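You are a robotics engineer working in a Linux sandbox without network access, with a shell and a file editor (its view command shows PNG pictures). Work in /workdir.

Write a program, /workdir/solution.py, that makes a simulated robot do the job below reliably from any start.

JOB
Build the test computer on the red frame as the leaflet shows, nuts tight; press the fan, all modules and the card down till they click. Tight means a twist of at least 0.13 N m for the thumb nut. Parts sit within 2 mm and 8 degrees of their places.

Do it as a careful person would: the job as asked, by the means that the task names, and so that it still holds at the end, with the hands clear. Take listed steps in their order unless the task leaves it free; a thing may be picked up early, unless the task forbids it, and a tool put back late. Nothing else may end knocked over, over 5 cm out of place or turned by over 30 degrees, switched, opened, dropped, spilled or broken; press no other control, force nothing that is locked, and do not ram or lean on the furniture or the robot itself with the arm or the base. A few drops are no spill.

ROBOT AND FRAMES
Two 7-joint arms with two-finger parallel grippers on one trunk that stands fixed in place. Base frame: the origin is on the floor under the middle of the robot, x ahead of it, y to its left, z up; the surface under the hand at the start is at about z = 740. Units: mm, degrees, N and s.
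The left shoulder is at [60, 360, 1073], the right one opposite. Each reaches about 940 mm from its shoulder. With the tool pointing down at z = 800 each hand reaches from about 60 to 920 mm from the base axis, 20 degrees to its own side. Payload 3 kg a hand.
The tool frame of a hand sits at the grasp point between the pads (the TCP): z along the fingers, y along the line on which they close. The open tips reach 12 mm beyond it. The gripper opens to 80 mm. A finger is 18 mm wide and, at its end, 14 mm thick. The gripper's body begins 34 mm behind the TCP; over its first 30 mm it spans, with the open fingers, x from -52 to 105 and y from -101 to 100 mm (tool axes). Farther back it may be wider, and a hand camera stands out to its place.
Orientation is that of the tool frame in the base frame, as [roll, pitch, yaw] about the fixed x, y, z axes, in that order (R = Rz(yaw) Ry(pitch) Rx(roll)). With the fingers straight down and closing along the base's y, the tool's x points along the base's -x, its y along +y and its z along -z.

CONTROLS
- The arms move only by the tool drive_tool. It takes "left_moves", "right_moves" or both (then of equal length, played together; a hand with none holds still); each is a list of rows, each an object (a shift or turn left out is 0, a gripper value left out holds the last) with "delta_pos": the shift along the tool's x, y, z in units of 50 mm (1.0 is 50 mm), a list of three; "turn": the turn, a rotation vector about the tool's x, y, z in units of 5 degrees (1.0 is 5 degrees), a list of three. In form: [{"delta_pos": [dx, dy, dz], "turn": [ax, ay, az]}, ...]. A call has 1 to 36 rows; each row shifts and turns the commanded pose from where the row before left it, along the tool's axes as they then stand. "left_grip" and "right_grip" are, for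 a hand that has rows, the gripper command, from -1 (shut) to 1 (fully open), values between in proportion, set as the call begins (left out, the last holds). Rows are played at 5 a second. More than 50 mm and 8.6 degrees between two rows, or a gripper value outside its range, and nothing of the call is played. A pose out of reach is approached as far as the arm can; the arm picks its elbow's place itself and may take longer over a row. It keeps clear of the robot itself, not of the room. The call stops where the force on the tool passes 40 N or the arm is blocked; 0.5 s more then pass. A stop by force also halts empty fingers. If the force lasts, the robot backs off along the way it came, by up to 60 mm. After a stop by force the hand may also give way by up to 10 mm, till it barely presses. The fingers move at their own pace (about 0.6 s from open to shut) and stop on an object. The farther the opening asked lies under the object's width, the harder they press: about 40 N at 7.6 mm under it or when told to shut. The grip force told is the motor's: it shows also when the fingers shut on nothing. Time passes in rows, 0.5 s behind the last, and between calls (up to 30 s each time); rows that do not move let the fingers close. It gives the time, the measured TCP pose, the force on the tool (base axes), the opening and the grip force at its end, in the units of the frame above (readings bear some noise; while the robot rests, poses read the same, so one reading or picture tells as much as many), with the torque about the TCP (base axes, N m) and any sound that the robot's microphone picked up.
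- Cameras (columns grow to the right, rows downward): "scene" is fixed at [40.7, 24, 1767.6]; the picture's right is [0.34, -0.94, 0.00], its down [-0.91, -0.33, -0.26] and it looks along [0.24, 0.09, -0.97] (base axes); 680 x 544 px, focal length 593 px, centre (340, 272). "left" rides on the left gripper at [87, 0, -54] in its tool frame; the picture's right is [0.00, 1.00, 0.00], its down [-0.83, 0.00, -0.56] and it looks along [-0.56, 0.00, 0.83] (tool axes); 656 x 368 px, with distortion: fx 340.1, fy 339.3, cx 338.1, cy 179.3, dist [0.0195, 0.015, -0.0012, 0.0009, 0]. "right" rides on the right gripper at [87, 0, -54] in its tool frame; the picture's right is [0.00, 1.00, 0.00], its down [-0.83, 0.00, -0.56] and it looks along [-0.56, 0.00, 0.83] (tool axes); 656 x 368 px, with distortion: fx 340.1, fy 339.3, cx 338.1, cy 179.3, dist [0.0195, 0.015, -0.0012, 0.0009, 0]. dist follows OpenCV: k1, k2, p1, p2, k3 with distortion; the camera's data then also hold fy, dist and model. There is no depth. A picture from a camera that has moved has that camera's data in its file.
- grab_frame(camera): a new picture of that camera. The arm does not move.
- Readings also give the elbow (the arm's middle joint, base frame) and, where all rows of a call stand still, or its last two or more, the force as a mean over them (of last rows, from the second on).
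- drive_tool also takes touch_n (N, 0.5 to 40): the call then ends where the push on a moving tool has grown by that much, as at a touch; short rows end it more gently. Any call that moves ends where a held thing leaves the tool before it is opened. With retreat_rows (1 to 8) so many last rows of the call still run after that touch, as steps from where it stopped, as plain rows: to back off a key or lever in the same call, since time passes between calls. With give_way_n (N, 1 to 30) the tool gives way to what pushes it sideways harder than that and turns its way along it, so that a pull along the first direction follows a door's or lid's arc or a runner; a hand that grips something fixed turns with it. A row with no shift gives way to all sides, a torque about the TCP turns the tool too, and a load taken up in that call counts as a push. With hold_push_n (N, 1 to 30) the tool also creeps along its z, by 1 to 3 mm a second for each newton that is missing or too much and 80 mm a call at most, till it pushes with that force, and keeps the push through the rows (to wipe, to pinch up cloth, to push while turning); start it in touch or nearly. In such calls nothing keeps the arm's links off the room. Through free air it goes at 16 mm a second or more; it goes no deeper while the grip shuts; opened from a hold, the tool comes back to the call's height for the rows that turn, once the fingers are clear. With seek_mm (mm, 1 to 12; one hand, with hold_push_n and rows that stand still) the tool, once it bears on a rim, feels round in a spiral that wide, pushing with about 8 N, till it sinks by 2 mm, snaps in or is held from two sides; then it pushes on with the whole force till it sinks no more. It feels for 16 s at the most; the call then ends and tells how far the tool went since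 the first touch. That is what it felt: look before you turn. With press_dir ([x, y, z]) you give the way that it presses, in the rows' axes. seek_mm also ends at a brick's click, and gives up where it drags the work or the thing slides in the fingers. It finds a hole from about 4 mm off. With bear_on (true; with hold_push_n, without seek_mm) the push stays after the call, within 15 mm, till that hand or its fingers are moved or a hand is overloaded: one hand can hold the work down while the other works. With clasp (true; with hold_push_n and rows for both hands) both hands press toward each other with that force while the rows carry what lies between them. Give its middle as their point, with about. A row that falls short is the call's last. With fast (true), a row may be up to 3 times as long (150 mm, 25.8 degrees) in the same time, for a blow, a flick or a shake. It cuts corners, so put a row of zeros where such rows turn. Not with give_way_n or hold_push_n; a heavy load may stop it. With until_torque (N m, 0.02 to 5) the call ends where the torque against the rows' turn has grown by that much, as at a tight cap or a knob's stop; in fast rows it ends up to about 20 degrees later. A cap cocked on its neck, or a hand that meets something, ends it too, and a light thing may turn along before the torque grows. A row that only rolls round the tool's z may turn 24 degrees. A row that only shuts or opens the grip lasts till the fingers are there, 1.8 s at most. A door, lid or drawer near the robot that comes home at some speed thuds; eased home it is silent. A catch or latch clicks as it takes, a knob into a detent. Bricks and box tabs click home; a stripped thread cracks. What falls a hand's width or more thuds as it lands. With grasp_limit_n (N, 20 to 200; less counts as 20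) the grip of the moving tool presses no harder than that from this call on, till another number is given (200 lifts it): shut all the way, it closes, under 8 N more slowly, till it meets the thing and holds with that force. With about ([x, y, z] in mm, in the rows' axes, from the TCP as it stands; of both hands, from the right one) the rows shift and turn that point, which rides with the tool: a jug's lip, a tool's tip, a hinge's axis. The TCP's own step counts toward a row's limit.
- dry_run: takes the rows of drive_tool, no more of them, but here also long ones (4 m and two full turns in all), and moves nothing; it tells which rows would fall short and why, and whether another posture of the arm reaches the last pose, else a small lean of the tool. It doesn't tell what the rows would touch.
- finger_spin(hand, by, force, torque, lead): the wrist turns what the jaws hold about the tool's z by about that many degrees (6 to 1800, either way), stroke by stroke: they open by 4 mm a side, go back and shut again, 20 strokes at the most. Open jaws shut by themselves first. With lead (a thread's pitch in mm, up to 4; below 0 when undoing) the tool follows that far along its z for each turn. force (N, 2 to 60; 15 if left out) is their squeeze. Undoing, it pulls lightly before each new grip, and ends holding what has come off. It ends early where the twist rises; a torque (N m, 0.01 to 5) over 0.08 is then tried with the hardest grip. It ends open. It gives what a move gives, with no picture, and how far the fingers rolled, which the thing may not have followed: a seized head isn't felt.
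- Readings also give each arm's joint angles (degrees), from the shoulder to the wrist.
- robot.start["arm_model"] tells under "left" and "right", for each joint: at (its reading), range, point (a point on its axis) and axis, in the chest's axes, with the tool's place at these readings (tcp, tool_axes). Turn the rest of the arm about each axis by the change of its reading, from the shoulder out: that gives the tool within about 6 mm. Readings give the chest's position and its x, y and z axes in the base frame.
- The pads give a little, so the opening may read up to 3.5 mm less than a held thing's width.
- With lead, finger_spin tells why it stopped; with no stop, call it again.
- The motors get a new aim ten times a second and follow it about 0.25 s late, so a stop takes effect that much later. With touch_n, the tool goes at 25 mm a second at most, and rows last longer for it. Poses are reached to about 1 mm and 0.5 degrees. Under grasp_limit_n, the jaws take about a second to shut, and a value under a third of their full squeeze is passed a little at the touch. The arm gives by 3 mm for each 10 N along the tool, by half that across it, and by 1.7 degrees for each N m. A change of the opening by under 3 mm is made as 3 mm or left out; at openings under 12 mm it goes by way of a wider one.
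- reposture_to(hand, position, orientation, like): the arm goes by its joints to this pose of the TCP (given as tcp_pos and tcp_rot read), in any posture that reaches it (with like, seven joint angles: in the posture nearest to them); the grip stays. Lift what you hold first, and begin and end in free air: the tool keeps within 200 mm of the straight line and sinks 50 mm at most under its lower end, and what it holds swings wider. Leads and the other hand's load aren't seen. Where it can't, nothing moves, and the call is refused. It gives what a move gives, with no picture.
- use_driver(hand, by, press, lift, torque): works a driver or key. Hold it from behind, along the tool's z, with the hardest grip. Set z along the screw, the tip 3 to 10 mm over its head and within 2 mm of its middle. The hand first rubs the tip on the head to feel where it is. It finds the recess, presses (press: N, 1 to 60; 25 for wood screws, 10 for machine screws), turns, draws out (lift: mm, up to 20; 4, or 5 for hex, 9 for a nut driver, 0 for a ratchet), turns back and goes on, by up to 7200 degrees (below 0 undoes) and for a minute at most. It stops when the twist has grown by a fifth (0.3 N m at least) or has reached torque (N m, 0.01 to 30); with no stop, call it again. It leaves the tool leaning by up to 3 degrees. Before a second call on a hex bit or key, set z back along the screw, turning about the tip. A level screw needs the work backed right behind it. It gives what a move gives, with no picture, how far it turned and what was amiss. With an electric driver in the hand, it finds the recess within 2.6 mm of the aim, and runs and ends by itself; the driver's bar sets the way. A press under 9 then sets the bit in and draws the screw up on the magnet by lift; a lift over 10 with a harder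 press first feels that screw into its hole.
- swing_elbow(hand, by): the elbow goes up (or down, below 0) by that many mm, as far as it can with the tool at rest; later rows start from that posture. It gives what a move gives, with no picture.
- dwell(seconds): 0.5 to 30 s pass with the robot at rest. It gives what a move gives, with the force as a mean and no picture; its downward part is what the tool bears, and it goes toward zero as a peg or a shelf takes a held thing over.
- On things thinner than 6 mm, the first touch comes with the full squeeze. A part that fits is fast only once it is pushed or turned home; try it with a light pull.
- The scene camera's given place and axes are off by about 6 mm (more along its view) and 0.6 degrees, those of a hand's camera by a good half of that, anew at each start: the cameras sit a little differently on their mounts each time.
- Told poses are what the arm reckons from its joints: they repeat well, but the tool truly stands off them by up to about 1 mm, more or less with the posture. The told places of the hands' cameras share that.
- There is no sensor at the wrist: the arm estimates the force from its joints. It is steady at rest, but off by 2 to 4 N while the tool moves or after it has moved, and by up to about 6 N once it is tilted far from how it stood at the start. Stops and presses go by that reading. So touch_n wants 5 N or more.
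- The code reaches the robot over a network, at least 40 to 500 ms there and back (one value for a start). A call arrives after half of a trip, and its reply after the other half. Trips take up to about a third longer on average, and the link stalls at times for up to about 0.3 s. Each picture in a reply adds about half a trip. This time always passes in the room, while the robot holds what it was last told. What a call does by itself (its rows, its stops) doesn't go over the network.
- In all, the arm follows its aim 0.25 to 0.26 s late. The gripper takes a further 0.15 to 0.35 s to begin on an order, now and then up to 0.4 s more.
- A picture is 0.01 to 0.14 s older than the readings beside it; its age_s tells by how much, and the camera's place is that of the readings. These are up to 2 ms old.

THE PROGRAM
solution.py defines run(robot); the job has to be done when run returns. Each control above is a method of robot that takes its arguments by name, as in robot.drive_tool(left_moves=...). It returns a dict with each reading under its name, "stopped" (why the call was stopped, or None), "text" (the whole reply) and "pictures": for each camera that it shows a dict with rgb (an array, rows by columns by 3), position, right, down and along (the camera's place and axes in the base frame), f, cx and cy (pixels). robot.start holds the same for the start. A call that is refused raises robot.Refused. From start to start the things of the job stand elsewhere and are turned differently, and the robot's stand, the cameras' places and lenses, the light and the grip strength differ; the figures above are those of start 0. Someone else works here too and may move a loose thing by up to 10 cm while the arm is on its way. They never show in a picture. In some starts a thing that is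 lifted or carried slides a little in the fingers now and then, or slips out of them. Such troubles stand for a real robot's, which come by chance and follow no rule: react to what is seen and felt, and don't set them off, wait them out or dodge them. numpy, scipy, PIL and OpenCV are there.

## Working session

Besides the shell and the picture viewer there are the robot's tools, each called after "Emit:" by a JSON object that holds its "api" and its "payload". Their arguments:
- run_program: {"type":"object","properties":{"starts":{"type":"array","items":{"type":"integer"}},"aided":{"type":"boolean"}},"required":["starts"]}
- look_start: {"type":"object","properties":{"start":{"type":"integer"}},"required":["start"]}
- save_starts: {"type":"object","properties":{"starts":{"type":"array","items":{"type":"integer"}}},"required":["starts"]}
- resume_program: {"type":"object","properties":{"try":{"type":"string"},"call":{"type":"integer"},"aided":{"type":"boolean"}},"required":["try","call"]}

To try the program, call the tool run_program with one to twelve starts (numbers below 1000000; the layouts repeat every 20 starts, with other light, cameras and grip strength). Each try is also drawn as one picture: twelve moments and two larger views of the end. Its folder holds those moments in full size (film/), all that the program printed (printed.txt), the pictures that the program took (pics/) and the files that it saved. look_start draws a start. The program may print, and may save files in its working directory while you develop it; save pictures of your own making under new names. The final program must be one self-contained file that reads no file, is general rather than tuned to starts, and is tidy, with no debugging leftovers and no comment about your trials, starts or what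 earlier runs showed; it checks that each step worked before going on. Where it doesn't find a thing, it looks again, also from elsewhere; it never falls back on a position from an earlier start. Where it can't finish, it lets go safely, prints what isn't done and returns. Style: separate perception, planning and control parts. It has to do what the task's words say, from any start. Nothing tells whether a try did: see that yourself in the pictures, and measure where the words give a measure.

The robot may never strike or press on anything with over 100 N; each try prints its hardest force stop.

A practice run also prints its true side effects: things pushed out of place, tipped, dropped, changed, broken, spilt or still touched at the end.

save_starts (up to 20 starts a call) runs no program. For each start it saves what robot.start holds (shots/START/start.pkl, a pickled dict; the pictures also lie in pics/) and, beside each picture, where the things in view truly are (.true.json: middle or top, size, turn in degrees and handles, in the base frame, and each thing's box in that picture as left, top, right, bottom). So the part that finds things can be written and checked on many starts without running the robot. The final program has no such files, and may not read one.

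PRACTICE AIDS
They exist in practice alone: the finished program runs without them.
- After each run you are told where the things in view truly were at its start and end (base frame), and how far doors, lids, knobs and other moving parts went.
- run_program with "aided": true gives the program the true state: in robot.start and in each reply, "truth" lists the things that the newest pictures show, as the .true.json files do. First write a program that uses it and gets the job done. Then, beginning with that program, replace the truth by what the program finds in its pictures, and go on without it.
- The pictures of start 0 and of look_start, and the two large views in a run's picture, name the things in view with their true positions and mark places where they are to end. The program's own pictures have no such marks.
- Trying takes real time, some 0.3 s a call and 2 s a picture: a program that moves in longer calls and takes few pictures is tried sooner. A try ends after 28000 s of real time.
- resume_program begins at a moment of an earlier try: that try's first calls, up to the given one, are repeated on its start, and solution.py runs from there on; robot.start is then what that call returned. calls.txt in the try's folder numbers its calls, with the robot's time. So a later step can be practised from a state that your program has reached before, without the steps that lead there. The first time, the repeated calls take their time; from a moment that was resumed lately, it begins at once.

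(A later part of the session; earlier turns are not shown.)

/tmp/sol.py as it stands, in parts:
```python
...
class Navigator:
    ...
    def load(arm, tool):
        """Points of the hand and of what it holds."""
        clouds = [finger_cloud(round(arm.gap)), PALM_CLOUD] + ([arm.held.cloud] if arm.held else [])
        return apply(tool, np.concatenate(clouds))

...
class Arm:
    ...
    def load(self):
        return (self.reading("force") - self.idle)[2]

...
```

```bash
cd /workdir; ls shots/5/pics | head -20; python3 - <<'P'
import json,glob
for f in sorted(glob.glob('shots/5/pics/*.true.json'))[:3]:
    d=json.load(open(f))
    print(f)
    for t in (d if isinstance(d,list) else d.get('things',d)):
        if any(k in t['name'] for k in ('processor','board','frame','holder','tray')): print({k:v for k,v in t.items() if k!='box'})
P
cat src/25_parts.py; cat src/26_kinds.py
```

```text
000_left.json
000_left.png
000_left.true.json
000_right.json
000_right.png
000_right.true.json
000_scene.json
000_scene.png
000_scene.true.json
shots/5/pics/000_left.true.json
{'name': 'blue main board', 'centre': [483.0, 388.0, 772.0], 'size': [170.0, 170.0, 30.0], 'yaw': -14.0, 'tilt': 1, 'foot_top_z': [755.0, 788.0]}
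{'name': 'processor', 'centre': [391.0, 410.0, 758.0], 'size': [38.0, 38.0, 5.0], 'yaw': -85.0, 'tilt': 4, 'foot_top_z': [754.0, 762.0]}
shots/5/pics/000_right.true.json
{'name': 'blue main board', 'centre': [483.0, 388.0, 772.0], 'size': [170.0, 170.0, 30.0], 'yaw': -14.0, 'tilt': 1, 'foot_top_z': [755.0, 788.0]}
{'name': 'processor', 'centre': [391.0, 410.0, 758.0], 'size': [38.0, 38.0, 5.0], 'yaw': -85.0, 'tilt': 4, 'foot_top_z': [754.0, 762.0]}
shots/5/pics/000_scene.true.json
{'name': 'blue main board', 'centre': [483.0, 388.0, 772.0], 'size': [170.0, 170.0, 30.0], 'yaw': -14.0, 'tilt': 1, 'foot_top_z': [755.0, 788.0]}
{'name': 'processor', 'centre': [391.0, 410.0, 758.0], 'size': [38.0, 38.0, 5.0], 'yaw': -85.0, 'tilt': 4, 'foot_top_z': [754.0, 762.0]}
# The parts, each in the axes that it has in the finished computer: x toward the drive's
# slot, y toward the memory modules, z up.
CORNERS = [(-1, 1), (1, 1), (-1, -1), (1, -1)]
HOLES = [(78.0 * i, 78.0 * j) for i, j in CORNERS]


def at_corners(half, solid):
    return [piece for i, j in CORNERS for piece in solid(half * i, half * j)]


# The frame's origin lies on its top, in the middle of the four studs.
FRAME = Shape(
    box((-96.65, 152.65), 94.65, (-4.5, 0), "red"),
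    at_corners(78, lambda x, y: cylinder(x, y, 2, (0, 10.5), "hole", False) + cylinder(x, y, 1.8, (10.5, 20), "metal")),
    socket(130, 0, 7.4, 53.5, (0, 16), "black"))
SPACER = Shape(cylinder(0, 0, 6, 6, "white"), cylinder(0, 0, 2.1, 6.02, "hole"))
NUT = Shape(cylinder(0, 0, 10, (-5, 5), "gold"), cylinder(0, 0, 5, (-10, -5), "gold"),
            cylinder(0, 0, 2.0, (-10.02, 5.02), "hole"))
BOARD = Shape(
    box(85, 85, (-1.6, 0), "blue"),
    at_corners(78, lambda x, y: cylinder(x, y, 4.7, (-0.1, 0.02), "ring") + cylinder(x, y, 2.3, (-0.1, 0.04), "hole")),
    box(68, around(64, 3.8), (0, 7.3), "gold"), box(68, around(44, 3.8), (0, 7.3), "gold"),
    box((-85, -63), (6, 32), (0, 26), "metal"), box((-85, -63), (-20, 4), (0, 22), "metal"),
    box((-85, -63), (-41, -23), (0, 28), "metal"),
    box(around(-10, 17), around(-6, 17), (0, 2.4), "white"),
    box((-31, -29), around(-6, 21.2), (0, 5.7), "black"), box((9, 11), around(-6, 21.2), (0, 5.7), "black"),
    [piece for x in ((-29, -22), (2, 9)) for y in ((-27.2, -25.2), (13.2, 15.2))
     for piece in box(x, y, (0, 5.7), "black", False)],
    cylinder(-42, -6, 1.6, (0, 16.5), "gold"), cylinder(22, -6, 1.6, (0, 16.5), "gold"),
    [piece for y in range(-18, 23, 10)
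     for piece in cylinder(42, y, 3, (0, 7.2), "black", False) + cylinder(42, y, 2.9, (7.2, 7.4), "metal")],
    box((54, 74), (-8, 12), (0, 0.8), "black"), box((-50, -42), (22, 30), (0, 0.8), "black"),
    box((-55, -45), (-57, -47), (0, 0.8), "black"), box((4, 12), (-52, -44), (0, 0.8), "black"),
    socket(-24, -44, 12.3, 3.8, (0, 7.4), "black"), socket(52, -42, 26, 6.1, (0, 10), "metal"),
    socket(-15, -72, 28, 3.4, (0, 7), "black"))
PROCESSOR = Shape(box(18.9, 18.9, (0, 1.6), "green"), box(15.7, 15.7, (1.6, 4.7), "metal"))
SINK = Shape(
    box(25, 25, (0, 24), "metal"), box(39, 7, (0, 2.7), "metal"),
    cylinder(-32, 0, 2.3, (-0.02, 2.72), "hole"), cylinder(32, 0, 2.3, (-0.02, 2.72), "hole"),
    at_corners(20, lambda x, y: cylinder(x, y, 1.6, (24, 31), "metal", False)))
FAN = Shape(box(25, 25, (0, 15), "black"), cylinder(0, 0, 7.5, (14, 15.02), "white"),
            at_corners(20, lambda x, y: cylinder(x, y, 1.9, (-0.02, 15.02), "hole")))
CELL = Shape([(np.array([[-10, -1.6, 0], [10, 1.6, 20]], float), 1, MATERIAL_NAMES.index("steel"), True)])
MEMORY = Shape(box(63, 2.8, (8, 31.5), "green"), box(66.5, 0.7, (0, 31), "green"), box(66.52, 0.72, (-0.02, 6), "gold"))
DRIVE = Shape(box(3.5, 50, (0, 70), "dark"), box(3.52, 42.5, (22.5, 49), "white"))
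POWER = Shape(box(26, 0.8, (17.5, 40), "gold"), box(26, 5, (8, 17.5), "white"), box(23, 3.5, (0, 8), "white"),
              [piece for x in (-16, 0, 16) for piece in box(around(x, 5), 5.4, (22, 34.5), "black")])
CARD = Shape(box(42, 0.9, (7, 52), "red"), box(25, 0.9, (0, 7), "gold"),
             box((-42, -22), 7, (32, 48), "metal"), box(7.8, 2, (20, 35.6), "black"))

# The work mat with what is fixed on it, in the axes of the frame as that stands on it at first.
MAT = Shape(box((-322, 378), (-190, 120), (-18, -10), "grey"), box(1500, 1500, (-80, -18), "hole", False))
HOLDERS = Shape(
    socket(208, 35, 6.3, 70, (-10, 5), "grey"), socket(254, 35, 6.3, 70, (-10, 5), "grey"),
    socket(310, 40, 6.8, 53.3, (-10, 5), "grey"), socket(353, -10, 4.7, 13.2, (-10, 0.7), "grey"),
    socket(253, -87, 45.3, 4.1, (-10, 6), "grey"), socket(266, -153, 29.2, 8.2, (-10, 5.4), "grey"),
    [piece for x in (-180, -280) for piece in box(around(x, 3), (-38, 82), (-10, -3), "grey", False)],
    box(around(-282, 12), around(-135, 12), (-10, -3), "grey", False), cylinder(367, 110, 6, (-10, -7), "metal", False))
TABLE = np.array([(-520, -238), (438, 220)])  # the part of the table where things may lie
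FRAME_TOP = 758.0  # the frame on the mat on the table

# The room behind the mat in which the leaflet leans, and that round an arm's column and shoulder.
LEAFLET = Shape(box((-310, 400), (0, 400), (-20, 340), "hole", False))
LEAFLET_POSE = shift(0, 152, -18) @ turn("x", -36.4)
COLUMN = Shape(*[cylinder(0, 0, radius, z, "white") for radius, z in ((104, (-350, -225)), (88, (-225, -75)), (130, 75))])
X, Y, Z = np.eye(3)
SHUT = 0.4  # the opening of fingers with nothing between them is less than this


class Pinch:
    """A way to hold a part: a point between the pads, depth mm ahead of the TCP, and the line across them.

    lean is the most that the fingers may lean from the part's z while it is put in (below 0: not for that).
    leeway is how far along each of the part's axes the pads may lie off the point where they must.
    low: the fingertips go down till they touch what the part lies on.  square: they must stand square to the part.
    """

    def __init__(self, point, across, width, depth, lean=30.0, cost=0.0, leeway=(0, 0, 0), low=False, square=False):
        self.pose = frame_from(across, Y if across[2] else -Z, point)
        self.width, self.depth, self.lean, self.cost, self.leeway = width, depth, lean, cost, leeway
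        self.low, self.square = low, square

    def feels_right(self, gap):
        """Whether the fingers' opening suits the pinch, as the pads give a little."""
        return -3.6 < gap - self.width < 1.5 and (gap > SHUT or self.width < 2)


def all_round(width, depth, leeway, asides=(0,)):
    return [Pinch(aside * turn("z", yaw)[:3, 0], turn("z", yaw)[:3, 1], width, depth, 10 if aside else 25,
                  0.6 * (yaw % 30 > 0) + 1.5 * abs(aside), (0, 0, leeway))
            for yaw in range(0, 180, 15) for aside in asides]


def tipped(axis, period, *angles):
    return [(turn(axis, angle), period) for angle in angles]


def yaws(step):
    return [turn("z", yaw) for yaw in range(0, 360, step)]


def cell_spin(angle):
    return shift(z=10) @ turn("y", angle) @ shift(z=-10)


class Kind:
    """A sort of part: how it shows in a picture, how it can stand or lie, and how it can be held.

    cue and spot: what marks it out from above, and the radius of that mark.
    stances: the turns in which it can rest, each with the yaw after which it looks the same again.
    alike: the turns after which it fits its place as before.  stands: its poses in the mat's holders.
    thin: it stands upright only in a slot.
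    """

    def __init__(self, name, shape, cue, spot, stances, pinches, alike=(np.eye(4),), stands=(), thin=False):
        self.name, self.shape, self.cue, self.spot = name, shape, cue, spot
        self.stances, self.pinches, self.alike, self.stands, self.thin = stances, pinches, alike, stands, thin
        self.round = stances[0][1] == 0
        self.along = np.eye(3)[np.diff(shape.bounds, axis=0)[0, :2].argmax()]  # the longer of its level axes
        self.cloud = shape.surface(max(shape.radius / 12, 2.0))

    def orientations(self):
        step = float(np.clip(np.degrees(6 / self.shape.radius), 9, 30))
        return [turn("z", yaw) @ stance for stance, period in self.stances
                for yaw in np.linspace(0, period, max(int(period / step), 1), endpoint=False)]


SPACERS = Kind("spacer", SPACER, "bright", 6, tipped("y", 0, 0) + tipped("y", 180, 90),
               all_round(12, 8.5, 5, (0, 3, -3)) + [Pinch((0, 0, 0), Z, 12, 8.5, -1, 1, (5, 5, 0))], yaws(30))
NUTS = Kind("thumb nut", NUT, "gold", 10, tipped("y", 0, 0, 180) + tipped("y", 360, 45, 90), all_round(20, 10, 2),
            yaws(30))
BOARDS = Kind("board", BOARD, "blue", 80, tipped("y", 360, 0), [Pinch((-10, 9, 3.5), X, 42.5, 10, 16)])
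PROCESSORS = Kind("processor", PROCESSOR, "green", 22, tipped("y", 90, 0),
                  [Pinch((0, 0, 0.9), Y, 38, 10, low=True), Pinch((0, 0, 3.2), Y, 31.4, 10.9, 10, 7),
                   Pinch((0, 0, 0.9), X, 38, 10, -1, low=True),
                   *[Pinch(off * along + 0.9 * Z, across, 38, 10, -1, 3, low=True)
                     for along, across in ((X, Y), (Y, X)) for off in (14, -14)]],
                  stands=[shift(-282, -135, -3) @ turn("z", 5)])
CELLS = Kind("clock cell", CELL, "bright", 8, tipped("x", 180, 0) + tipped("x", 0, 90),
             [*[Pinch((x, 0, 16.5), Y, 3.2, 8, 46, abs(x) / 4) for x in (0, 4, -4)], Pinch((0, 0, 19), Y, 3.2, 8, 4, 3),
              Pinch((0, 0, 3), X, 20, 9.5, -1, low=True, square=True)],
             [cell_spin(angle) for angle in range(-45, 46, 15)],
             [shift(353, -10, -10) @ turn("z", 90)], thin=True)
SINKS = Kind("heat sink", SINK, "ribbed", 25, tipped("y", 180, 0), [Pinch((0, 0, 21), Y, 50, 8)], yaws(180))
FANS = Kind("fan", FAN, "hub", 8, tipped("y", 90, 0), [Pinch((0, 0, 7.5), across, 50, 7.5, 16) for across in (X, Y)],
            yaws(90))
MEMORIES = Kind("memory module", MEMORY, "green", 25, tipped("x", 180, 0) + tipped("x", 360, 90),
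                [*[Pinch((x, 0, 28), Y, 5.6, 10, 8, abs(x) / 12) for x in (0, 24, -24, 42, -42)],
                 *[Pinch((x, 0, 15.7), Z, 31.5, 8.4, -1, low=True) for x in (-48, 48, -24, 24)]],
                stands=[shift(x, 35, -10) @ turn("z", 90) for x in (208, 254)], thin=True)
DRIVES = Kind("drive", DRIVE, "dark", 40, tipped("y", 180, 0, 90),
              [Pinch((0, 0, 60), X, 7, 4), *[Pinch((0, y, 60), X, 7, 4, 8, 3) for y in (35, -35)],
               *[Pinch((0, y, 35), Z, 70, 9, -1, low=True) for y in (-35, 35, -15, 15)]],
              stands=[shift(310, 40, -10)], thin=True)
POWERS = Kind("power module", POWER, "gold", 20, tipped("x", 180, 0) + tipped("x", 360, 90),
              [Pinch((0, 0, 28), Y, 10.8, 8, 16), Pinch((0, 0, 13), X, 52, 8, -1)],
              stands=[shift(266, -153, -10)], thin=True)
CARDS = Kind("card", CARD, "red", 32, tipped("x", 360, 0, 90, -90),
             [*[Pinch((x, 0, 45), Y, 1.6, 6, 8, cost) for x, cost in ((0, 0), (5, 1.5), (10, 4), (14, 4.5))],
              *[Pinch((-32, y, 45.3), X, 20, 9, -1, 4) for y in (-4.7, 4.7)],
              *[Pinch((-32, y, 40), Z, 16, 9, -1) for y in (-4.7, 4.7)]],
             stands=[shift(253, -87, -10) @ turn("z", yaw) for yaw in (0, 180)], thin=True)

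# What is in the kit, large parts first.
KIT = {BOARDS: 1, DRIVES: 1, MEMORIES: 2, CARDS: 1, POWERS: 1, SINKS: 1, FANS: 1, PROCESSORS: 1, CELLS: 1,
       NUTS: 4, SPACERS: 4}


class Part(Body):
    def __init__(self, kind, pose):
        super().__init__(kind.shape, pose)
        self.kind = kind
        self.score, self.shots = 1.0, []  # how sure it is that the part is there, and the near shots of it

    @property
    def cloud(self):
        return apply(self.pose, self.kind.cloud)

    @property
    def tilt(self):
        return angle_between(self.pose[:3, 2], UP)

    @property
    def upturned(self):
        """The pose; a spacer, which is the same either way up, gets its z upward."""
        return self.pose @ turn("x", 180 * (self.kind is SPACERS and self.pose[2, 2] < 0))

    @property
    def face(self):
        """The normal of the part's broadest side."""
        return self.pose[:3, np.diff(self.shape.bounds, axis=0).argmin()]

    @property
    def slope(self):
        """How far the part is from lying on its broadest side."""
        return abs(wrapped(angle_between(self.face, UP), 180))


class Step:
    """One part of the leaflet: its seat on the frame (base None) or on another part, and how it is made fast.

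    mouth is the height over the seat at which the part meets its studs, pins or slot.
    """

    def __init__(self, kind, base, seat, mouth, fastening=None):
        self.kind, self.base, self.seat, self.mouth, self.fastening = kind, base, seat, mouth, fastening


STEPS = [
    *[Step(SPACERS, None, shift(x, y, 6), 20) for x, y in HOLES],
    Step(BOARDS, None, shift(z=13.6), 8),
    *[Step(NUTS, BOARDS, shift(x, y, 10), 7.8, "screw") for x, y in HOLES],
    Step(PROCESSORS, BOARDS, shift(-10, -6, 2.4), 3.3),
    Step(CELLS, BOARDS, shift(-24, -44), 7.4),
    Step(SINKS, BOARDS, shift(-10, -6, 7.4), 9.1),
    Step(FANS, SINKS, shift(z=24), 7, "click"),
    *[Step(MEMORIES, BOARDS, shift(0, y, 1.2), 6.1, "click") for y in (44, 64)],
    Step(DRIVES, None, shift(130), 16),
    Step(CARDS, BOARDS, shift(-15, -72, 0.7), 7.0, "click"),
    Step(POWERS, BOARDS, shift(52, -42, 1.8), 8.2, "click")]
```

Emit:
{"api": "look_start", "payload": {"start": 5}}

```text
clock: 0.0
left_tcp_pos: [487.9, 182.1, 1062.8]
left_tcp_rot: [180.0, -0.1, -179.9]
left_force: [0.0, 0.0, 0.0]
left_ft_torque: [0.0, 0.0, 0.0]
left_finger_gap: 80.0
left_finger_force: 0.1
left_joint angles: [15.1, -13.8, 7.1, 135.1, 2.0, 58.7, 21.1]
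left_elbow: [61.2, 349.0, 1399.0]
right_tcp_pos: [566.0, -270.3, 1017.4]
right_tcp_rot: [-180.0, 0.0, -180.0]
right_force: [0.0, 0.0, 0.0]
right_ft_torque: [0.0, 0.0, 0.0]
right_finger_gap: 80.0
right_finger_force: 0.0
right_joint angles: [5.5, -2.1, 4.6, 129.5, 0.2, 52.6, 9.9]
right_elbow: [128.8, -346.9, 1392.0]
chest position: [-0.1, 0.2, 1072.9]
chest axes: [[1.0, -0.0002, 0.0], [0.0002, 1.0, 0.0], [0.0, 0.0, 1.0]]
pictures: runs/043_start5/pics/000_scene.png, runs/043_start5/pics/000_right.png, runs/043_start5/pics/000_left.png
```

View /workdir/runs/043_start5/pics/000_left.png

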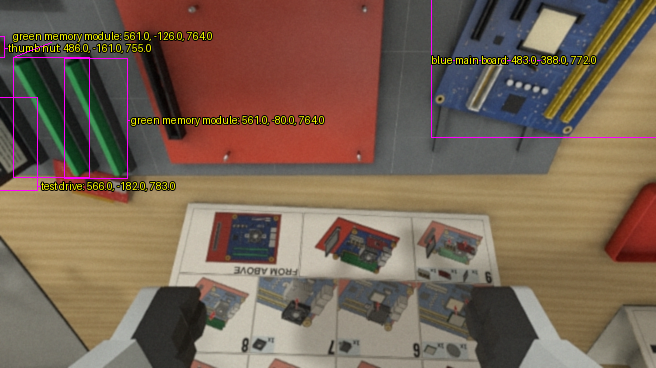

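```bash
cd /workdir; ls runs | tail -12; grep -n "processor" runs/042_start205/log.txt | head -40 | cut -c1-260
```

```text
041_start200
041_start203
041_start205
041_start206
042_start200
042_start204
042_start205
042_start206
042_start207
042_start209
042_start211
043_start5
3:  20   31  stock - [] + board(484,387 t0 s76) drive(565,-183 t0 s100) module(561,-80 t0 s100) module(560,-127 t1 s100) card(658,-141 t87 s72) module(372,-138 t0 s94) sink(324,80 t6 s63) fan(406,-214 t0 s77) processor(391,409 t1 s76) cell(514,-225 t0 s88) nut
```

```bash
cd /workdir; cat dev/seg.sh; cat dev/hooks.py; cat dev/ov
```

```text
seg () 
{ 
    awk -v a=$2 -v b=$3 '$1>=a && $1<=b' $(ls -d runs/*_start$1 | tail -1)/log.txt | sed -E 's/^ *([0-9]+) +[0-9]+ +/\1 /; s/; the commanded pose is now.*//' | cut -c1-${4:-170}
}
# ---- dev hooks (not in the final program) ----
import pickle,time,traceback,os
from PIL import Image
LOG=open('log.txt','w');G=dict(calls=0,n=0,t0=time.time(),depth=0)
np.set_printoptions(precision=1,suppress=True,linewidth=200)
def log(*a): print('%4d %4.0f'%(G['calls'],G['R']['clock']),' '*G['depth'],*a,file=LOG,flush=True)
NAMES={'nylon spacer':SPACERS,'thumb nut':NUTS,'blue main board':BOARDS,'processor':PROCESSORS,'alloy heat sink':SINKS,'test drive':DRIVES,'clock cell':CELLS,'cooler fan':FANS,'green memory module':MEMORIES,'power module':POWERS,'network card':CARDS}
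def truth(part):
    t=[x for x in G['R'].get('truth') or [] if NAMES.get(x['name']) is getattr(part,'kind',0)]
    if not t: return ''
    t=min(t,key=lambda x:np.linalg.norm(np.array(x['centre'])-part.middle));return 'TRUE%s t%s y%s'%(np.array(t['centre'])-part.middle,t['tilt'],t['yaw'])
def draw(shot,bodies,others=(),zoom=(480,320),pad=25):
    T=[Trace(shot,b,list(others)+list(bodies)+shot.riders) for b in bodies]
    px=np.concatenate([shot.project(apply(t.body.pose,t.local)) for t in T])
    if len(px): lo=np.maximum(px.min(0)-pad,0).astype(int);hi=np.minimum(px.max(0)+pad,shot.size).astype(int)
    else: lo,hi=np.zeros(2,int),shot.size
    zoom=min(zoom[0]/(hi-lo)[0],zoom[1]/(hi-lo)[1])
    im=(np.clip(shot.raw*shot.lens.balance,0,1)**0.75*255).astype('uint8')[lo[1]:hi[1],lo[0]:hi[0]]
    im=cv2.resize(im,None,fx=zoom,fy=zoom,interpolation=cv2.INTER_CUBIC)
    for t in T:
        if not len(t.local): continue
        t.search(2);e=t.errors()[0];p=(shot.project(apply(t.body.pose,t.local))-lo+0.5)*zoom-0.5
        for q,ee,w,wo in zip(p,e,t.weight,t.worth):
            cv2.circle(im,(int(round(q[0])),int(round(q[1]))),1,(0,255,0) if abs(ee)<1 and w>0.3*wo else (255,0,255),-1 if wo>0.5 else 1)
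    return im
def show(tag,shot,bodies,others=(),**k):
    Image.fromarray(draw(shot,bodies,others,**k)).save('d%04d_%s.jpg'%(G['calls'],tag.replace(' ','')),quality=88)
def nm(b): return b.kind.name.split()[-1] if hasattr(b,'kind') else 'frame'
class Count:
    def __init__(s,r,start): s.r=r;s.start=start;s.Refused=r.Refused
    def __getattr__(s,n):
        def f(**k):
            G['calls']+=1
            try: r=getattr(s.r,n)(**k)
            except s.r.Refused as e: log('REFUSED',n,str(e)[:150]);raise
            ex=[l for l in r['text'].split('\n') if not l.startswith(('clock','left_','right_','chest','left joints','right joints','truth','stops so far')) and 'by as much as was asked' not in l and n!='grab_frame']
            G['R'].update(r)
            if ex: log('!',n,[l[:130] for l in ex])
            return r
        return f
def around_(owner,name):
    def deco(h):
        f=owner[name] if isinstance(owner,dict) else getattr(owner,name)
        static=not isinstance(owner,dict) and isinstance(owner.__dict__[name],staticmethod)
        w=lambda *a,**k:h(f,*a,**k)
        if isinstance(owner,dict): owner[name]=w
        else: setattr(owner,name,staticmethod(w) if static else w)
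    return deco
GL=globals()
@around_(GL,'calibrate')
def _(f,lens,shots,level):
    r=f(lens,shots,level);log('calib %.2f %.2f'%r,difference(lens.offset,np.eye(4)),level.pose[:3,3],'%.2f'%bearing(level.pose[:3,0]),len(shots));return r
@around_(GL,'take_stock')
def _(f,shots,scene,held,wanted=None):
    dump('stock%04d'%G['calls'],(shots,scene,held));old=list(scene.loose);f(shots,scene,held,wanted)
    log('stock -',[nm(p) for p in old if p not in scene.loose],'+',' '.join('%s(%d,%d t%d s%d)'%(nm(p),*p.middle[:2],p.tilt,p.score*100) for p in scene.loose if p not in old),'n',len(scene.loose)+len(scene.built)+len(held))
@around_(GL,'relocate')
def _(f,part,shot,scene,anew=True):
    if DUMP: dump('reloc%04d'%G['calls'],(part,shot,scene,anew))
    p=part.pose;r=f(part,shot,scene,anew);log('reloc' if part.pose is not p else 'reloc HIDDEN',nm(part),'%.2f'%seen_in(shot,part,scene.bodies),difference(part.pose,p),'t%d'%part.tilt,truth(part));show('r_'+nm(part),shot,[part],scene.bodies);return r
@around_(GL,'refit_held')
def _(f,held,shot):
    if DUMP: dump('held%04d'%G['calls'],(held,shot))
    p=held.pose;r=f(held,shot);h=shot;log('held %.2f'%seen_in(h,held,[]),difference(held.pose,p),held.pose[:3,3],'ends %s'%ends_show(held,h) if edge_on(held) else '');show('h_'+nm(held),h,[held]);return r
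@around_(GL,'seek_held')
def _(f,held,shot,gain):
    if DUMP: dump('seek%04d'%G['calls'],(held,shot))
    p=held.pose;f(held,shot,gain);log('SEEK %.2f'%seen_in(shot,held,[]),gain,difference(held.pose,p))
    if gain==0: show('x_'+nm(held),shot,[held],pad=60)
@around_(Handler,'examine')
def _(f,s,arm):
    log('EXAMINE firm',arm.firm);r=f(s,arm);log('examined',r,arm.firm,arm.examined);return r
@around_(GL,'refit_base')
def _(f,base,shots,scene):
    if DUMP: dump('base%04d'%G['calls'],(base,shots,scene))
    p=base.pose;r=f(base,shots,scene);d=difference(base.pose,p);log('base',nm(base),'%.2f'%seen_in(shots[-1],base,scene.bodies),d[[0,1,2,5]],'total',difference(scene.frame.pose,scene.mat.pose)[[0,1,2,5]]);show('b_'+nm(base),shots[-1],[base],scene.bodies,zoom=(800,450));return r
@around_(GL,'seated')
def _(f,part,shot,scene,tips=()):
    if DUMP: dump('seat%04d'%G['calls'],(part,shot,scene))
    r=f(part,shot,scene,tips);p=Part(part.kind,(r or part).pose);o=[b for b in scene.bodies if b is not part];s=fit(p,[shot],np.array([0.8,0.8,2.5,2,2,2]),o,(6,4,2));log('sits',r is not None,'%.2f'%s,p.middle-part.middle,'t%.1f'%p.tilt,truth(part));show('s_'+nm(p),shot,[p],o);return r
@around_(Handler,'take')
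def _(f,s,part,plan):
    t=part.pose@plan.grip.pose;log('take',nm(part),part.middle,'t%d'%part.tilt,plan.arm.side,'cost %.1f lean %d open %d'%(plan.cost,lean_of(t),plan.opening),'rest'*(plan.rest is not None),'handover'*(plan.meeting is not None));return f(s,part,plan)
@around_(Handler,'close_on')
def _(f,s,arm,part,grip):
    try: return f(s,arm,part,grip)
    finally: log('closed gap',G.get('shut'),difference(arm.pose,part.pose@grip.pose)[:3],'F',arm.reading('force'))
def off(s,arm,step,p):
    q=p@arm.held.pose;m=step.kind.shape.bounds.mean(0)*(1,1,0);d=min((difference(q@shift(*m),s.scene.seat(step)@a@shift(*m)) for a in step.kind.alike),key=lambda d:np.linalg.norm(d[3:]))
    return '(%.1f %.1f|%.1f %.1f %.2f)'%tuple(d[[0,1,3,4,5]])
def state(arm):
    s,step=G['b'].fitter,G['step']
    return ('left %.1f '%s.left_to_go(arm,step)+off(s,arm,step,arm.pose) if arm.held else str(difference(arm.pose,G.get('goal',np.eye(4)))))+' F%s gap %.1f'%(arm.reading('force'),arm.gap)
for n_ in ('touch_down','bear'):
    @around_(Arm,n_)
    def _(f,arm,*a,n_=n_):
        c=G['calls'];b=state(arm);f(arm,*a)
        if G['calls']>c: log(n_,G['calls']-c,*([b.split('F')[0],'->'] if n_=='touch_down' else []),state(arm))
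@around_(Fitter,'push_home')
def _(f,arm,kind,seat,plumb,forces):
    c=G['calls'];f(arm,kind,seat,plumb,forces);log('PUSH',kind.name[:4],'grip' if arm.held else 'tips',forces,'clicked' if arm.clicked else 'no',G['calls']-c,state(arm))
@around_(Fitter,'entered')
def _(f,s,arm,step,goal):
    r=f(s,arm,step,goal)
    if G.get('seek'): log('after seek',r,state(arm))
    G['seek']=False;return r
@around_(Arm,'drive')
def _(f,arm,rows,gap=None,**k):
    r=f(arm,rows,gap,**k);G['seek']='seek_mm' in k
    if 'until_torque' in k: log('stroke',r,state(arm),arm.reading('ft_torque').tolist())
    return r
@around_(Arm,'set_gap')
def _(f,arm,gap):
    f(arm,gap)
    if gap==0: G['shut']=arm.gap
@around_(Planner,'pressing')
def _(f,s,arm,part):
    G['goal']=f(s,arm,part);return G['goal']
@around_(Fitter,'screw')
def _(f,s,arm,step):
    if SCREW: return f(s,arm,step)
    return True
@around_(Fitter,'secure')
def _(f,s,step):
    p=s.placed;f(s,step)
    if step.fastening: seated(p,s.arm.look(),s.scene)
    if not SCREW and step.kind is NUTS: p.pose=raised(s.scene.seat(step),4.4)
@around_(Builder,'advance')
def _(f,s,step,attempt):
    try: return f(s,step,attempt)
    except Trouble as t: log('TROUBLE',type(t).__name__,t);raise
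@around_(Builder,'recover')
def _(f,s,t):
    try: return f(s,t)
    except Trouble as t: log('TROUBLE in recovery',t);raise
class P(pickle.Pickler):
    def persistent_id(s,o):
        if isinstance(o,(Kind,Shape,Pinch)):
            return IDS.get(id(o))
    def reducer_override(s,o):
        if isinstance(o,Shot):
            d=dict(o.__dict__);d['raw']=(d['raw']*255+.5).astype('uint8') if d['raw'].dtype!=np.uint8 else d['raw'];return (dict,(dict(d,_cls='Shot'),))
        if isinstance(o,(Body,Lens,Scene,Shape)): return (dict,(dict(o.__dict__,_cls=type(o).__name__),))
        return NotImplemented
OBJ={k:v for k,v in GL.items() if isinstance(v,(Kind,Shape))};IDS={id(v):k for k,v in OBJ.items()}
def dump(name,o):
    import gzip
    with gzip.open(name+'.pk','wb',1) as f: P(f).dump(o)
def load(path):
    import gzip
    u=pickle.Unpickler.__new__(type('U',(pickle.Unpickler,),{'persistent_load':lambda s,k:OBJ[k]}));u.__init__(gzip.open(path));memo={}
    def fix(o):
        if id(o) in memo: return memo[id(o)][0]
        if isinstance(o,dict) and '_cls' in o:
            n=object.__new__(GL[o['_cls']]);memo[id(o)]=n,o;n.__dict__.update({k:fix(v) for k,v in o.items() if k!='_cls'})
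            if isinstance(n,Shot): n.raw=n.raw.astype(np.float32)/255
            return n
        return type(o)(map(fix,o)) if isinstance(o,(list,tuple)) else o
    return fix(u.load())
@around_(Builder,'do')
def _(f,s,step):
    i=STEPS.index(step);G['step']=step
    if i<G.get('first',0) or i>LAST or i in SKIP: return
    for p in s.scene.loose: p.shots=[]
    dump('state%02d'%i,(i,G['calls'],s.scene,[(a.lens,a.mount,a.parked) for a in s.arms],[G['R'][k] for k in KEEP]))
    log('=== step',i,step.kind.name,'real %d'%(time.time()-G['t0']));G['depth']=1
    try: return f(s,step)
    finally: G['depth']=0
KEEP=['arm_model']
@around_(Surveyor,'survey')
def _(f,s):
    if not RESUME: return f(s)
    G['first'],G['calls'],sc,A,_=load(RESUME);s.scene.__dict__.update(sc.__dict__)
    for a,(l,m,p) in zip(s.arms,A): a.lens,a.mount,a.parked=l,m,p
def run(robot):
    st=dict(robot.start)
    if RESUME:
        st=pickle.load(open(os.path.dirname(RESUME)+'/start.pkl','rb'));pics=st['pictures'];st.update(robot.start);st['pictures']=pics
    pickle.dump(st,open('start.pkl','wb'));G['R']=dict(st)
    try:
        b=Builder(Count(robot,st));G['b']=b;b.build();log('END real %d'%(time.time()-G['t0']))
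    except Exception: log(traceback.format_exc());raise
#!/bin/bash
# overview of a log: steps and troubles, repeated lines folded
for d in "$@"; do echo "#### $d"; grep -E "TROUBLE|Trace|Error|END|===|REFUSED|thud|pop|crack" /workdir/runs/$d/log.txt | awk '{k=$3" "$4" "$5" "$6" "$7" "$8" "$9; if ($3=="===") {printf "%s[%s %s@%s/%ss]", (st?"":"\n"), $5,substr($(NF-2),1,4),$1,$2; st=1; p=""} else if (k==p) printf "+"; else {printf "\n  %s", substr($0,1,130); st=0; p=k}} END{print ""}'; done
```

```bash
cd /workdir; awk '$1+0>=405 && $1+0<=470' runs/036_start200/log.txt | cut -c1-230 | head -70
```

```text
 406 1062   held 0.53 [ 0.  -0.1 -0.  -0.1  0.3 -0. ] [-0.3 -0.1 10.6] 
 406 1062   base board 0.39 [-0.   0.   0.1 -0. ] total [-0.3 -0.5 -0.2  0.2]
 411 1069   touch_down 1 left 6.5 (0.0 -0.1|-0.1 0.0 -0.31)  -> left 2.2 (-0.2 -0.5|-0.0 -0.0 -0.29) F[-0.9  0.4  2.2] gap 36.2
 414 1073   bear 3 left 1.8 (0.1 -0.5|0.2 -0.1 0.04) F[-5.8 -1.4 24.1] gap 36.2
 416 1078   ! drive_tool ['the left tool went since the first touch: [0.1, -0.8, 0.2]', 'stopped in row 3 (left hand): it sank and bears again, or is held from two sides; the commanded pose is now the measured one']
 416 1078   after seek False left 2.4 (0.0 -1.0|0.4 0.3 2.20) F[ 0.4  0.4 -0.2] gap 36.2
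 419 1081   held 0.54 [-0.2  0.   0.2 -0.  -0.2  0.1] [-0.5 -0.  10.8] 
 419 1081   base board 0.40 [-0.1  0.1  0.2  0.1] total [-0.4 -0.4  0.   0.3]
 421 1085   touch_down 1 left 5.6 (1.0 0.4|0.4 -0.3 -0.25)  -> left 1.5 (0.7 -0.4|0.4 -0.3 -0.25) F[-1.3  0.4  0.3] gap 36.2
 424 1088   bear 3 left 1.4 (0.8 -0.4|0.0 -0.3 0.15) F[-4.5 -2.  24.7] gap 36.2
 429 1094   base board 0.67 [-2.9  0.5 -0.3  0.5] total [-3.3  0.1 -0.3  0.7]
 429 1094   sits True 0.58 [ 0.1 -0.5  0.3] t3.4 
 429 1094  === step 10 clock cell real 2230
 429 1094   take cell [ 417.1 -175.   758. ] t0 left cost 5.1 lean 29 open 16  
 433 1104   reloc cell 0.63 [-0.7  0.1  0.1  0.3 -0.6 -0.5] t0 
 435 1107   reloc cell 0.55 [-0.   0.  -0.3  0.   0.2  0.1] t0 
 439 1113   closed gap 9.4 [-13.5   0.4  21.6] F [-1.9  0.3  0.9]
 439 1113   TROUBLE Lost the clock cell was missed by the fingers
 446 1124   stock - [] + cell(643,-267 t3 s46) n 18
 449 1134   ! drive_tool ['stopped in row 3 (right hand): the force on the tool passed its limit at 40 N (the readings are from after the stop); the commande']
 449 1134   TROUBLE in recovery the right hand was stopped on its way
 457 1148   stock - ['cell'] + cell(417,-174 t0 s38) n 18
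 465 1165   stock - ['cell'] + cell(417,-174 t0 s38) n 18
 465 1165   take cell [ 417.3 -174.4  757.9] t0 right cost 5.9 lean 22 open 16  
 469 1182   reloc cell 0.75 [-1.6 -0.7 -0.1  0.2  0.2 -0.6] t0 
```

```bash
cd /workdir; awk '$1+0>=388 && $1+0<=406' runs/036_start200/log.txt | cut -c1-200; echo ...; awk '$1+0>=470 && $1+0<=560' runs/036_start200/log.txt | cut -c1-180 | head -50; echo; awk '$1+0>=385 && $1+0<=420' runs/036_start203/log.txt | cut -c1-200 | head -30
```

```text
 389 1004   TROUBLE Trouble the red frame was not found
 389 1004   take processor [290.7 459.2 757.5] t1 left cost 14.2 lean 16 open 51  
 392 1040   reloc processor 0.48 [ 0.   0.6 -0.1  0.  -0.  -0.2] t1 
 394 1042   reloc processor 0.32 [ 0.  -0.2 -0.3  0.1 -0.   0.1] t1 
 399 1048   closed gap 36.2 [ 0.2  0.1 -3.2] F [-2.5  0.2  1. ]
 404 1057   held 0.61 [-0.5  0.  -0.1 -0.1  1.5  0.1] [-0.4  0.  10.6] 
 404 1057   base board 0.67 [-0.  -0.5  0.3 -0.3] total [-0.3 -0.5 -0.3  0.2]
 406 1062   held 0.53 [ 0.  -0.1 -0.  -0.1  0.3 -0. ] [-0.3 -0.1 10.6] 
 406 1062   base board 0.39 [-0.   0.   0.1 -0. ] total [-0.3 -0.5 -0.2  0.2]
...
 471 1184   reloc cell 0.72 [-0.1  0.1  0.2  0.1  0.  -0.1] t0 
 474 1188   closed gap 1.9 [-0.1 -0.2  0.4] F [0.9 0.6 1.8]
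 479 1195   held 0.45 [-0.2 -0.1 -0.  -0.   0.2 -0.1] [-4.  -0.1 28. ] ends True
 479 1195   base board 0.72 [-0.2  0.   0.1  0. ] total [-3.4  0.1 -0.2  0.8]
 481 1198   held 0.34 [ 0.2 -0.   0.1 -0.  -0.2 -0. ] [-3.9 -0.1 28. ] ends True
 481 1198   base board 0.55 [ 0.1  0.  -0.  -0. ] total [-3.3  0.2 -0.3  0.8]
 485 1205   touch_down 1 left 10.8 (-0.5 -0.1|-0.2 0.1 -0.04)  -> left 0.0 (0.5 0.6|-0.3 0.1 -0.04) F[-0.4 -4.1 12. ] gap 1.9
 490 1210   base board 0.70 [ 0.  -0.  -0.4  0. ] total [-3.3  0.1 -0.6  0.8]
 490 1210   sits True 0.64 [-0.1  0.1  0.4] t15.0 
 490 1210  === step 11 heat sink real 2360
 490 1210   take sink [280.8 353.1 763.3] t0 left cost 7.4 lean 22 open 63  
 495 1220   reloc sink 0.74 [ 0.1 -0.   0.5  0.5  0.5 -0.2] t0 
 497 1223   reloc sink 0.58 [-0.  -0.  -0.1 -0.  -0.3  0.1] t0 
 501 1228   closed gap 49.2 [-0.4  0.1  0.7] F [ 0.3  0.4 -1.4]
 506 1235   held 0.64 [-0.1  0.1  0.  -0.  -0.4  0.1] [-8.7  0.1 28. ] 
 506 1235   base board 0.75 [-0.1  0.1  0.1 -0. ] total [-3.4  0.2 -0.6  0.8]
 508 1238   held 0.58 [-0.  -0.  -0.1 -0.  -0.2  0. ] [-8.7  0.  27.9] 
 508 1238   base board 0.68 [-0.  -0.1  0.1 -0. ] total [-3.4  0.1 -0.5  0.8]
 510 1243   touch_down 1 left 12.4 (0.2 -0.1|0.2 -0.1 -0.04)  -> left 0.5 (0.1 -0.3|0.2 -0.1 -0.04) F[-1.1  0.6  1.2] gap 49.2
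 514 1246   base board 0.76 [0.4 0.1 0.2 0. ] total [-2.9  0.2 -0.2  0.8]
 514 1246   sits True 0.57 [ 0.1  0.  -0.2] t0.7 
 514 1246  === step 12 fan real 2401
 514 1246   take fan [ 350.8 -208.6  752.5] t13 right cost 2.5 lean 13 open 63  
 519 1258   reloc fan 0.89 [ 0.1  0.9  1.   0.5 -0.6 -0.2] t14 
 521 1261   reloc fan 0.85 [-0.  -0.1  0.1  0.1 -0.   0. ] t14 
 524 1265   closed gap 49.2 [ 0.2  0.4 -0.1] F [0.8 1.  2.4]
 529 1272   held 0.71 [-0.1 -0.  -0.1 -0.1 -0.1  0.1] [ 0.3 -0.  14.6] 
 529 1272   base board 0.79 [-0.6 -0.3 -0.1 -0. ] total [-3.5 -0.1 -0.3  0.8]
 531 1276   held 0.73 [ 0.2 -0.  -0.1 -0.   0.1  0. ] [ 0.4 -0.  14.6] 
 531 1276   base board 0.68 [0.3 0.  0.1 0. ] total [-3.3 -0.1 -0.2  0.8]
 536 1284   touch_down 1 left 9.7 (0.0 -0.2|-0.2 -0.1 -0.18)  -> left 0.3 (0.6 0.5|-0.0 -0.2 -0.18) F[ 0.   0.  10.4] gap 49.2
 543 1291   base board 0.77 [-0.2  0.1 -0.1 -0. ] total [-3.4  0.  -0.3  0.8]
 543 1291   sits True 0.76 [0.2 0.4 0.6] t0.1 
 546 1297   touch_down 1 [-0.5 -0.3  8.4  0.3  0.  -0. ]  -> [ 0.4  0.6  0.8  0.3  0.  -0. ] F[1.4 1.1 2.6] gap 0.0
 549 1300   ! drive_tool ['heard: snap']
 549 1300   bear 3 [ 0.5  0.5 -0.6 -0.  -0.2 -0. ] F[ 0.6 -0.3 17.9] gap 0.0
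 555 1306   base board 0.77 [ 0.1  0.1 -0.1  0.1] total [-3.3  0.1 -0.4  0.8]
 555 1306   sits True 0.76 [-0.  -0.4 -0.5] t0.2 
 555 1306  === step 13 memory module real 2495
 555 1306   take module [460.5 -30.  763.8] t0 right cost 2.3 lean 0 open 18  
 558 1312   reloc module 0.71 [ 0.  -0.2  0.5 -0.  -0.2 -0. ] t0 
 560 1314   reloc module 0.57 [ 0.2  0.2  0.   0.3  0.2 -0.1] t0 

 386 1116   base board 0.74 [-0.2 -0.1  0.2 -0. ] total [-0.7 -2.7  0.9 -0. ]
 386 1116   sits True 0.79 [ 0.2 -0.5 -0. ] t1.2 
 386 1116  === step 10 clock cell real 2078
 386 1116   take cell [ 414.5 -224.6  759.2] t0 left cost 4.1 lean 30 open 16  
 390 1126   reloc cell 0.48 [ 1.6 -0.8 -0.6 -0.4  0.2  0.1] t0 
 390 1126   take cell [ 416.1 -225.4  758.7] t0 left cost 5.7 lean 30 open 16  
 392 1129   reloc cell 0.52 [ 0.1 -0.1  0.2  0.3  0.1 -0.1] t0 
 394 1132   reloc cell 0.51 [-0.5 -0.   0.2  0.2 -0.   0.1] t0 
 398 1139   closed gap 9.3 [-12.8  -0.2  20.9] F [-0.3 -0.3  1. ]
 398 1139   TROUBLE Lost the clock cell was missed by the fingers
 405 1154   stock - [] + cell(414,-225 t0 s47) n 18
 412 1170   stock - ['cell'] + cell(416,-225 t0 s48) n 18
 412 1170   take cell [ 416.1 -225.2  757.6] t0 right cost 7.2 lean 22 open 16  
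 416 1184   reloc cell 0.71 [-0.6 -0.1  0.6 -0.1 -0.1 -1. ] t0 
 418 1187   reloc cell 0.60 [ 0.   0.5  0.2  0.1  0.3 -0.1] t0 
 420 1191   closed gap 1.7 [-0.2 -0.2  0.3] F [ 2.  -0.3 -1.5]
```

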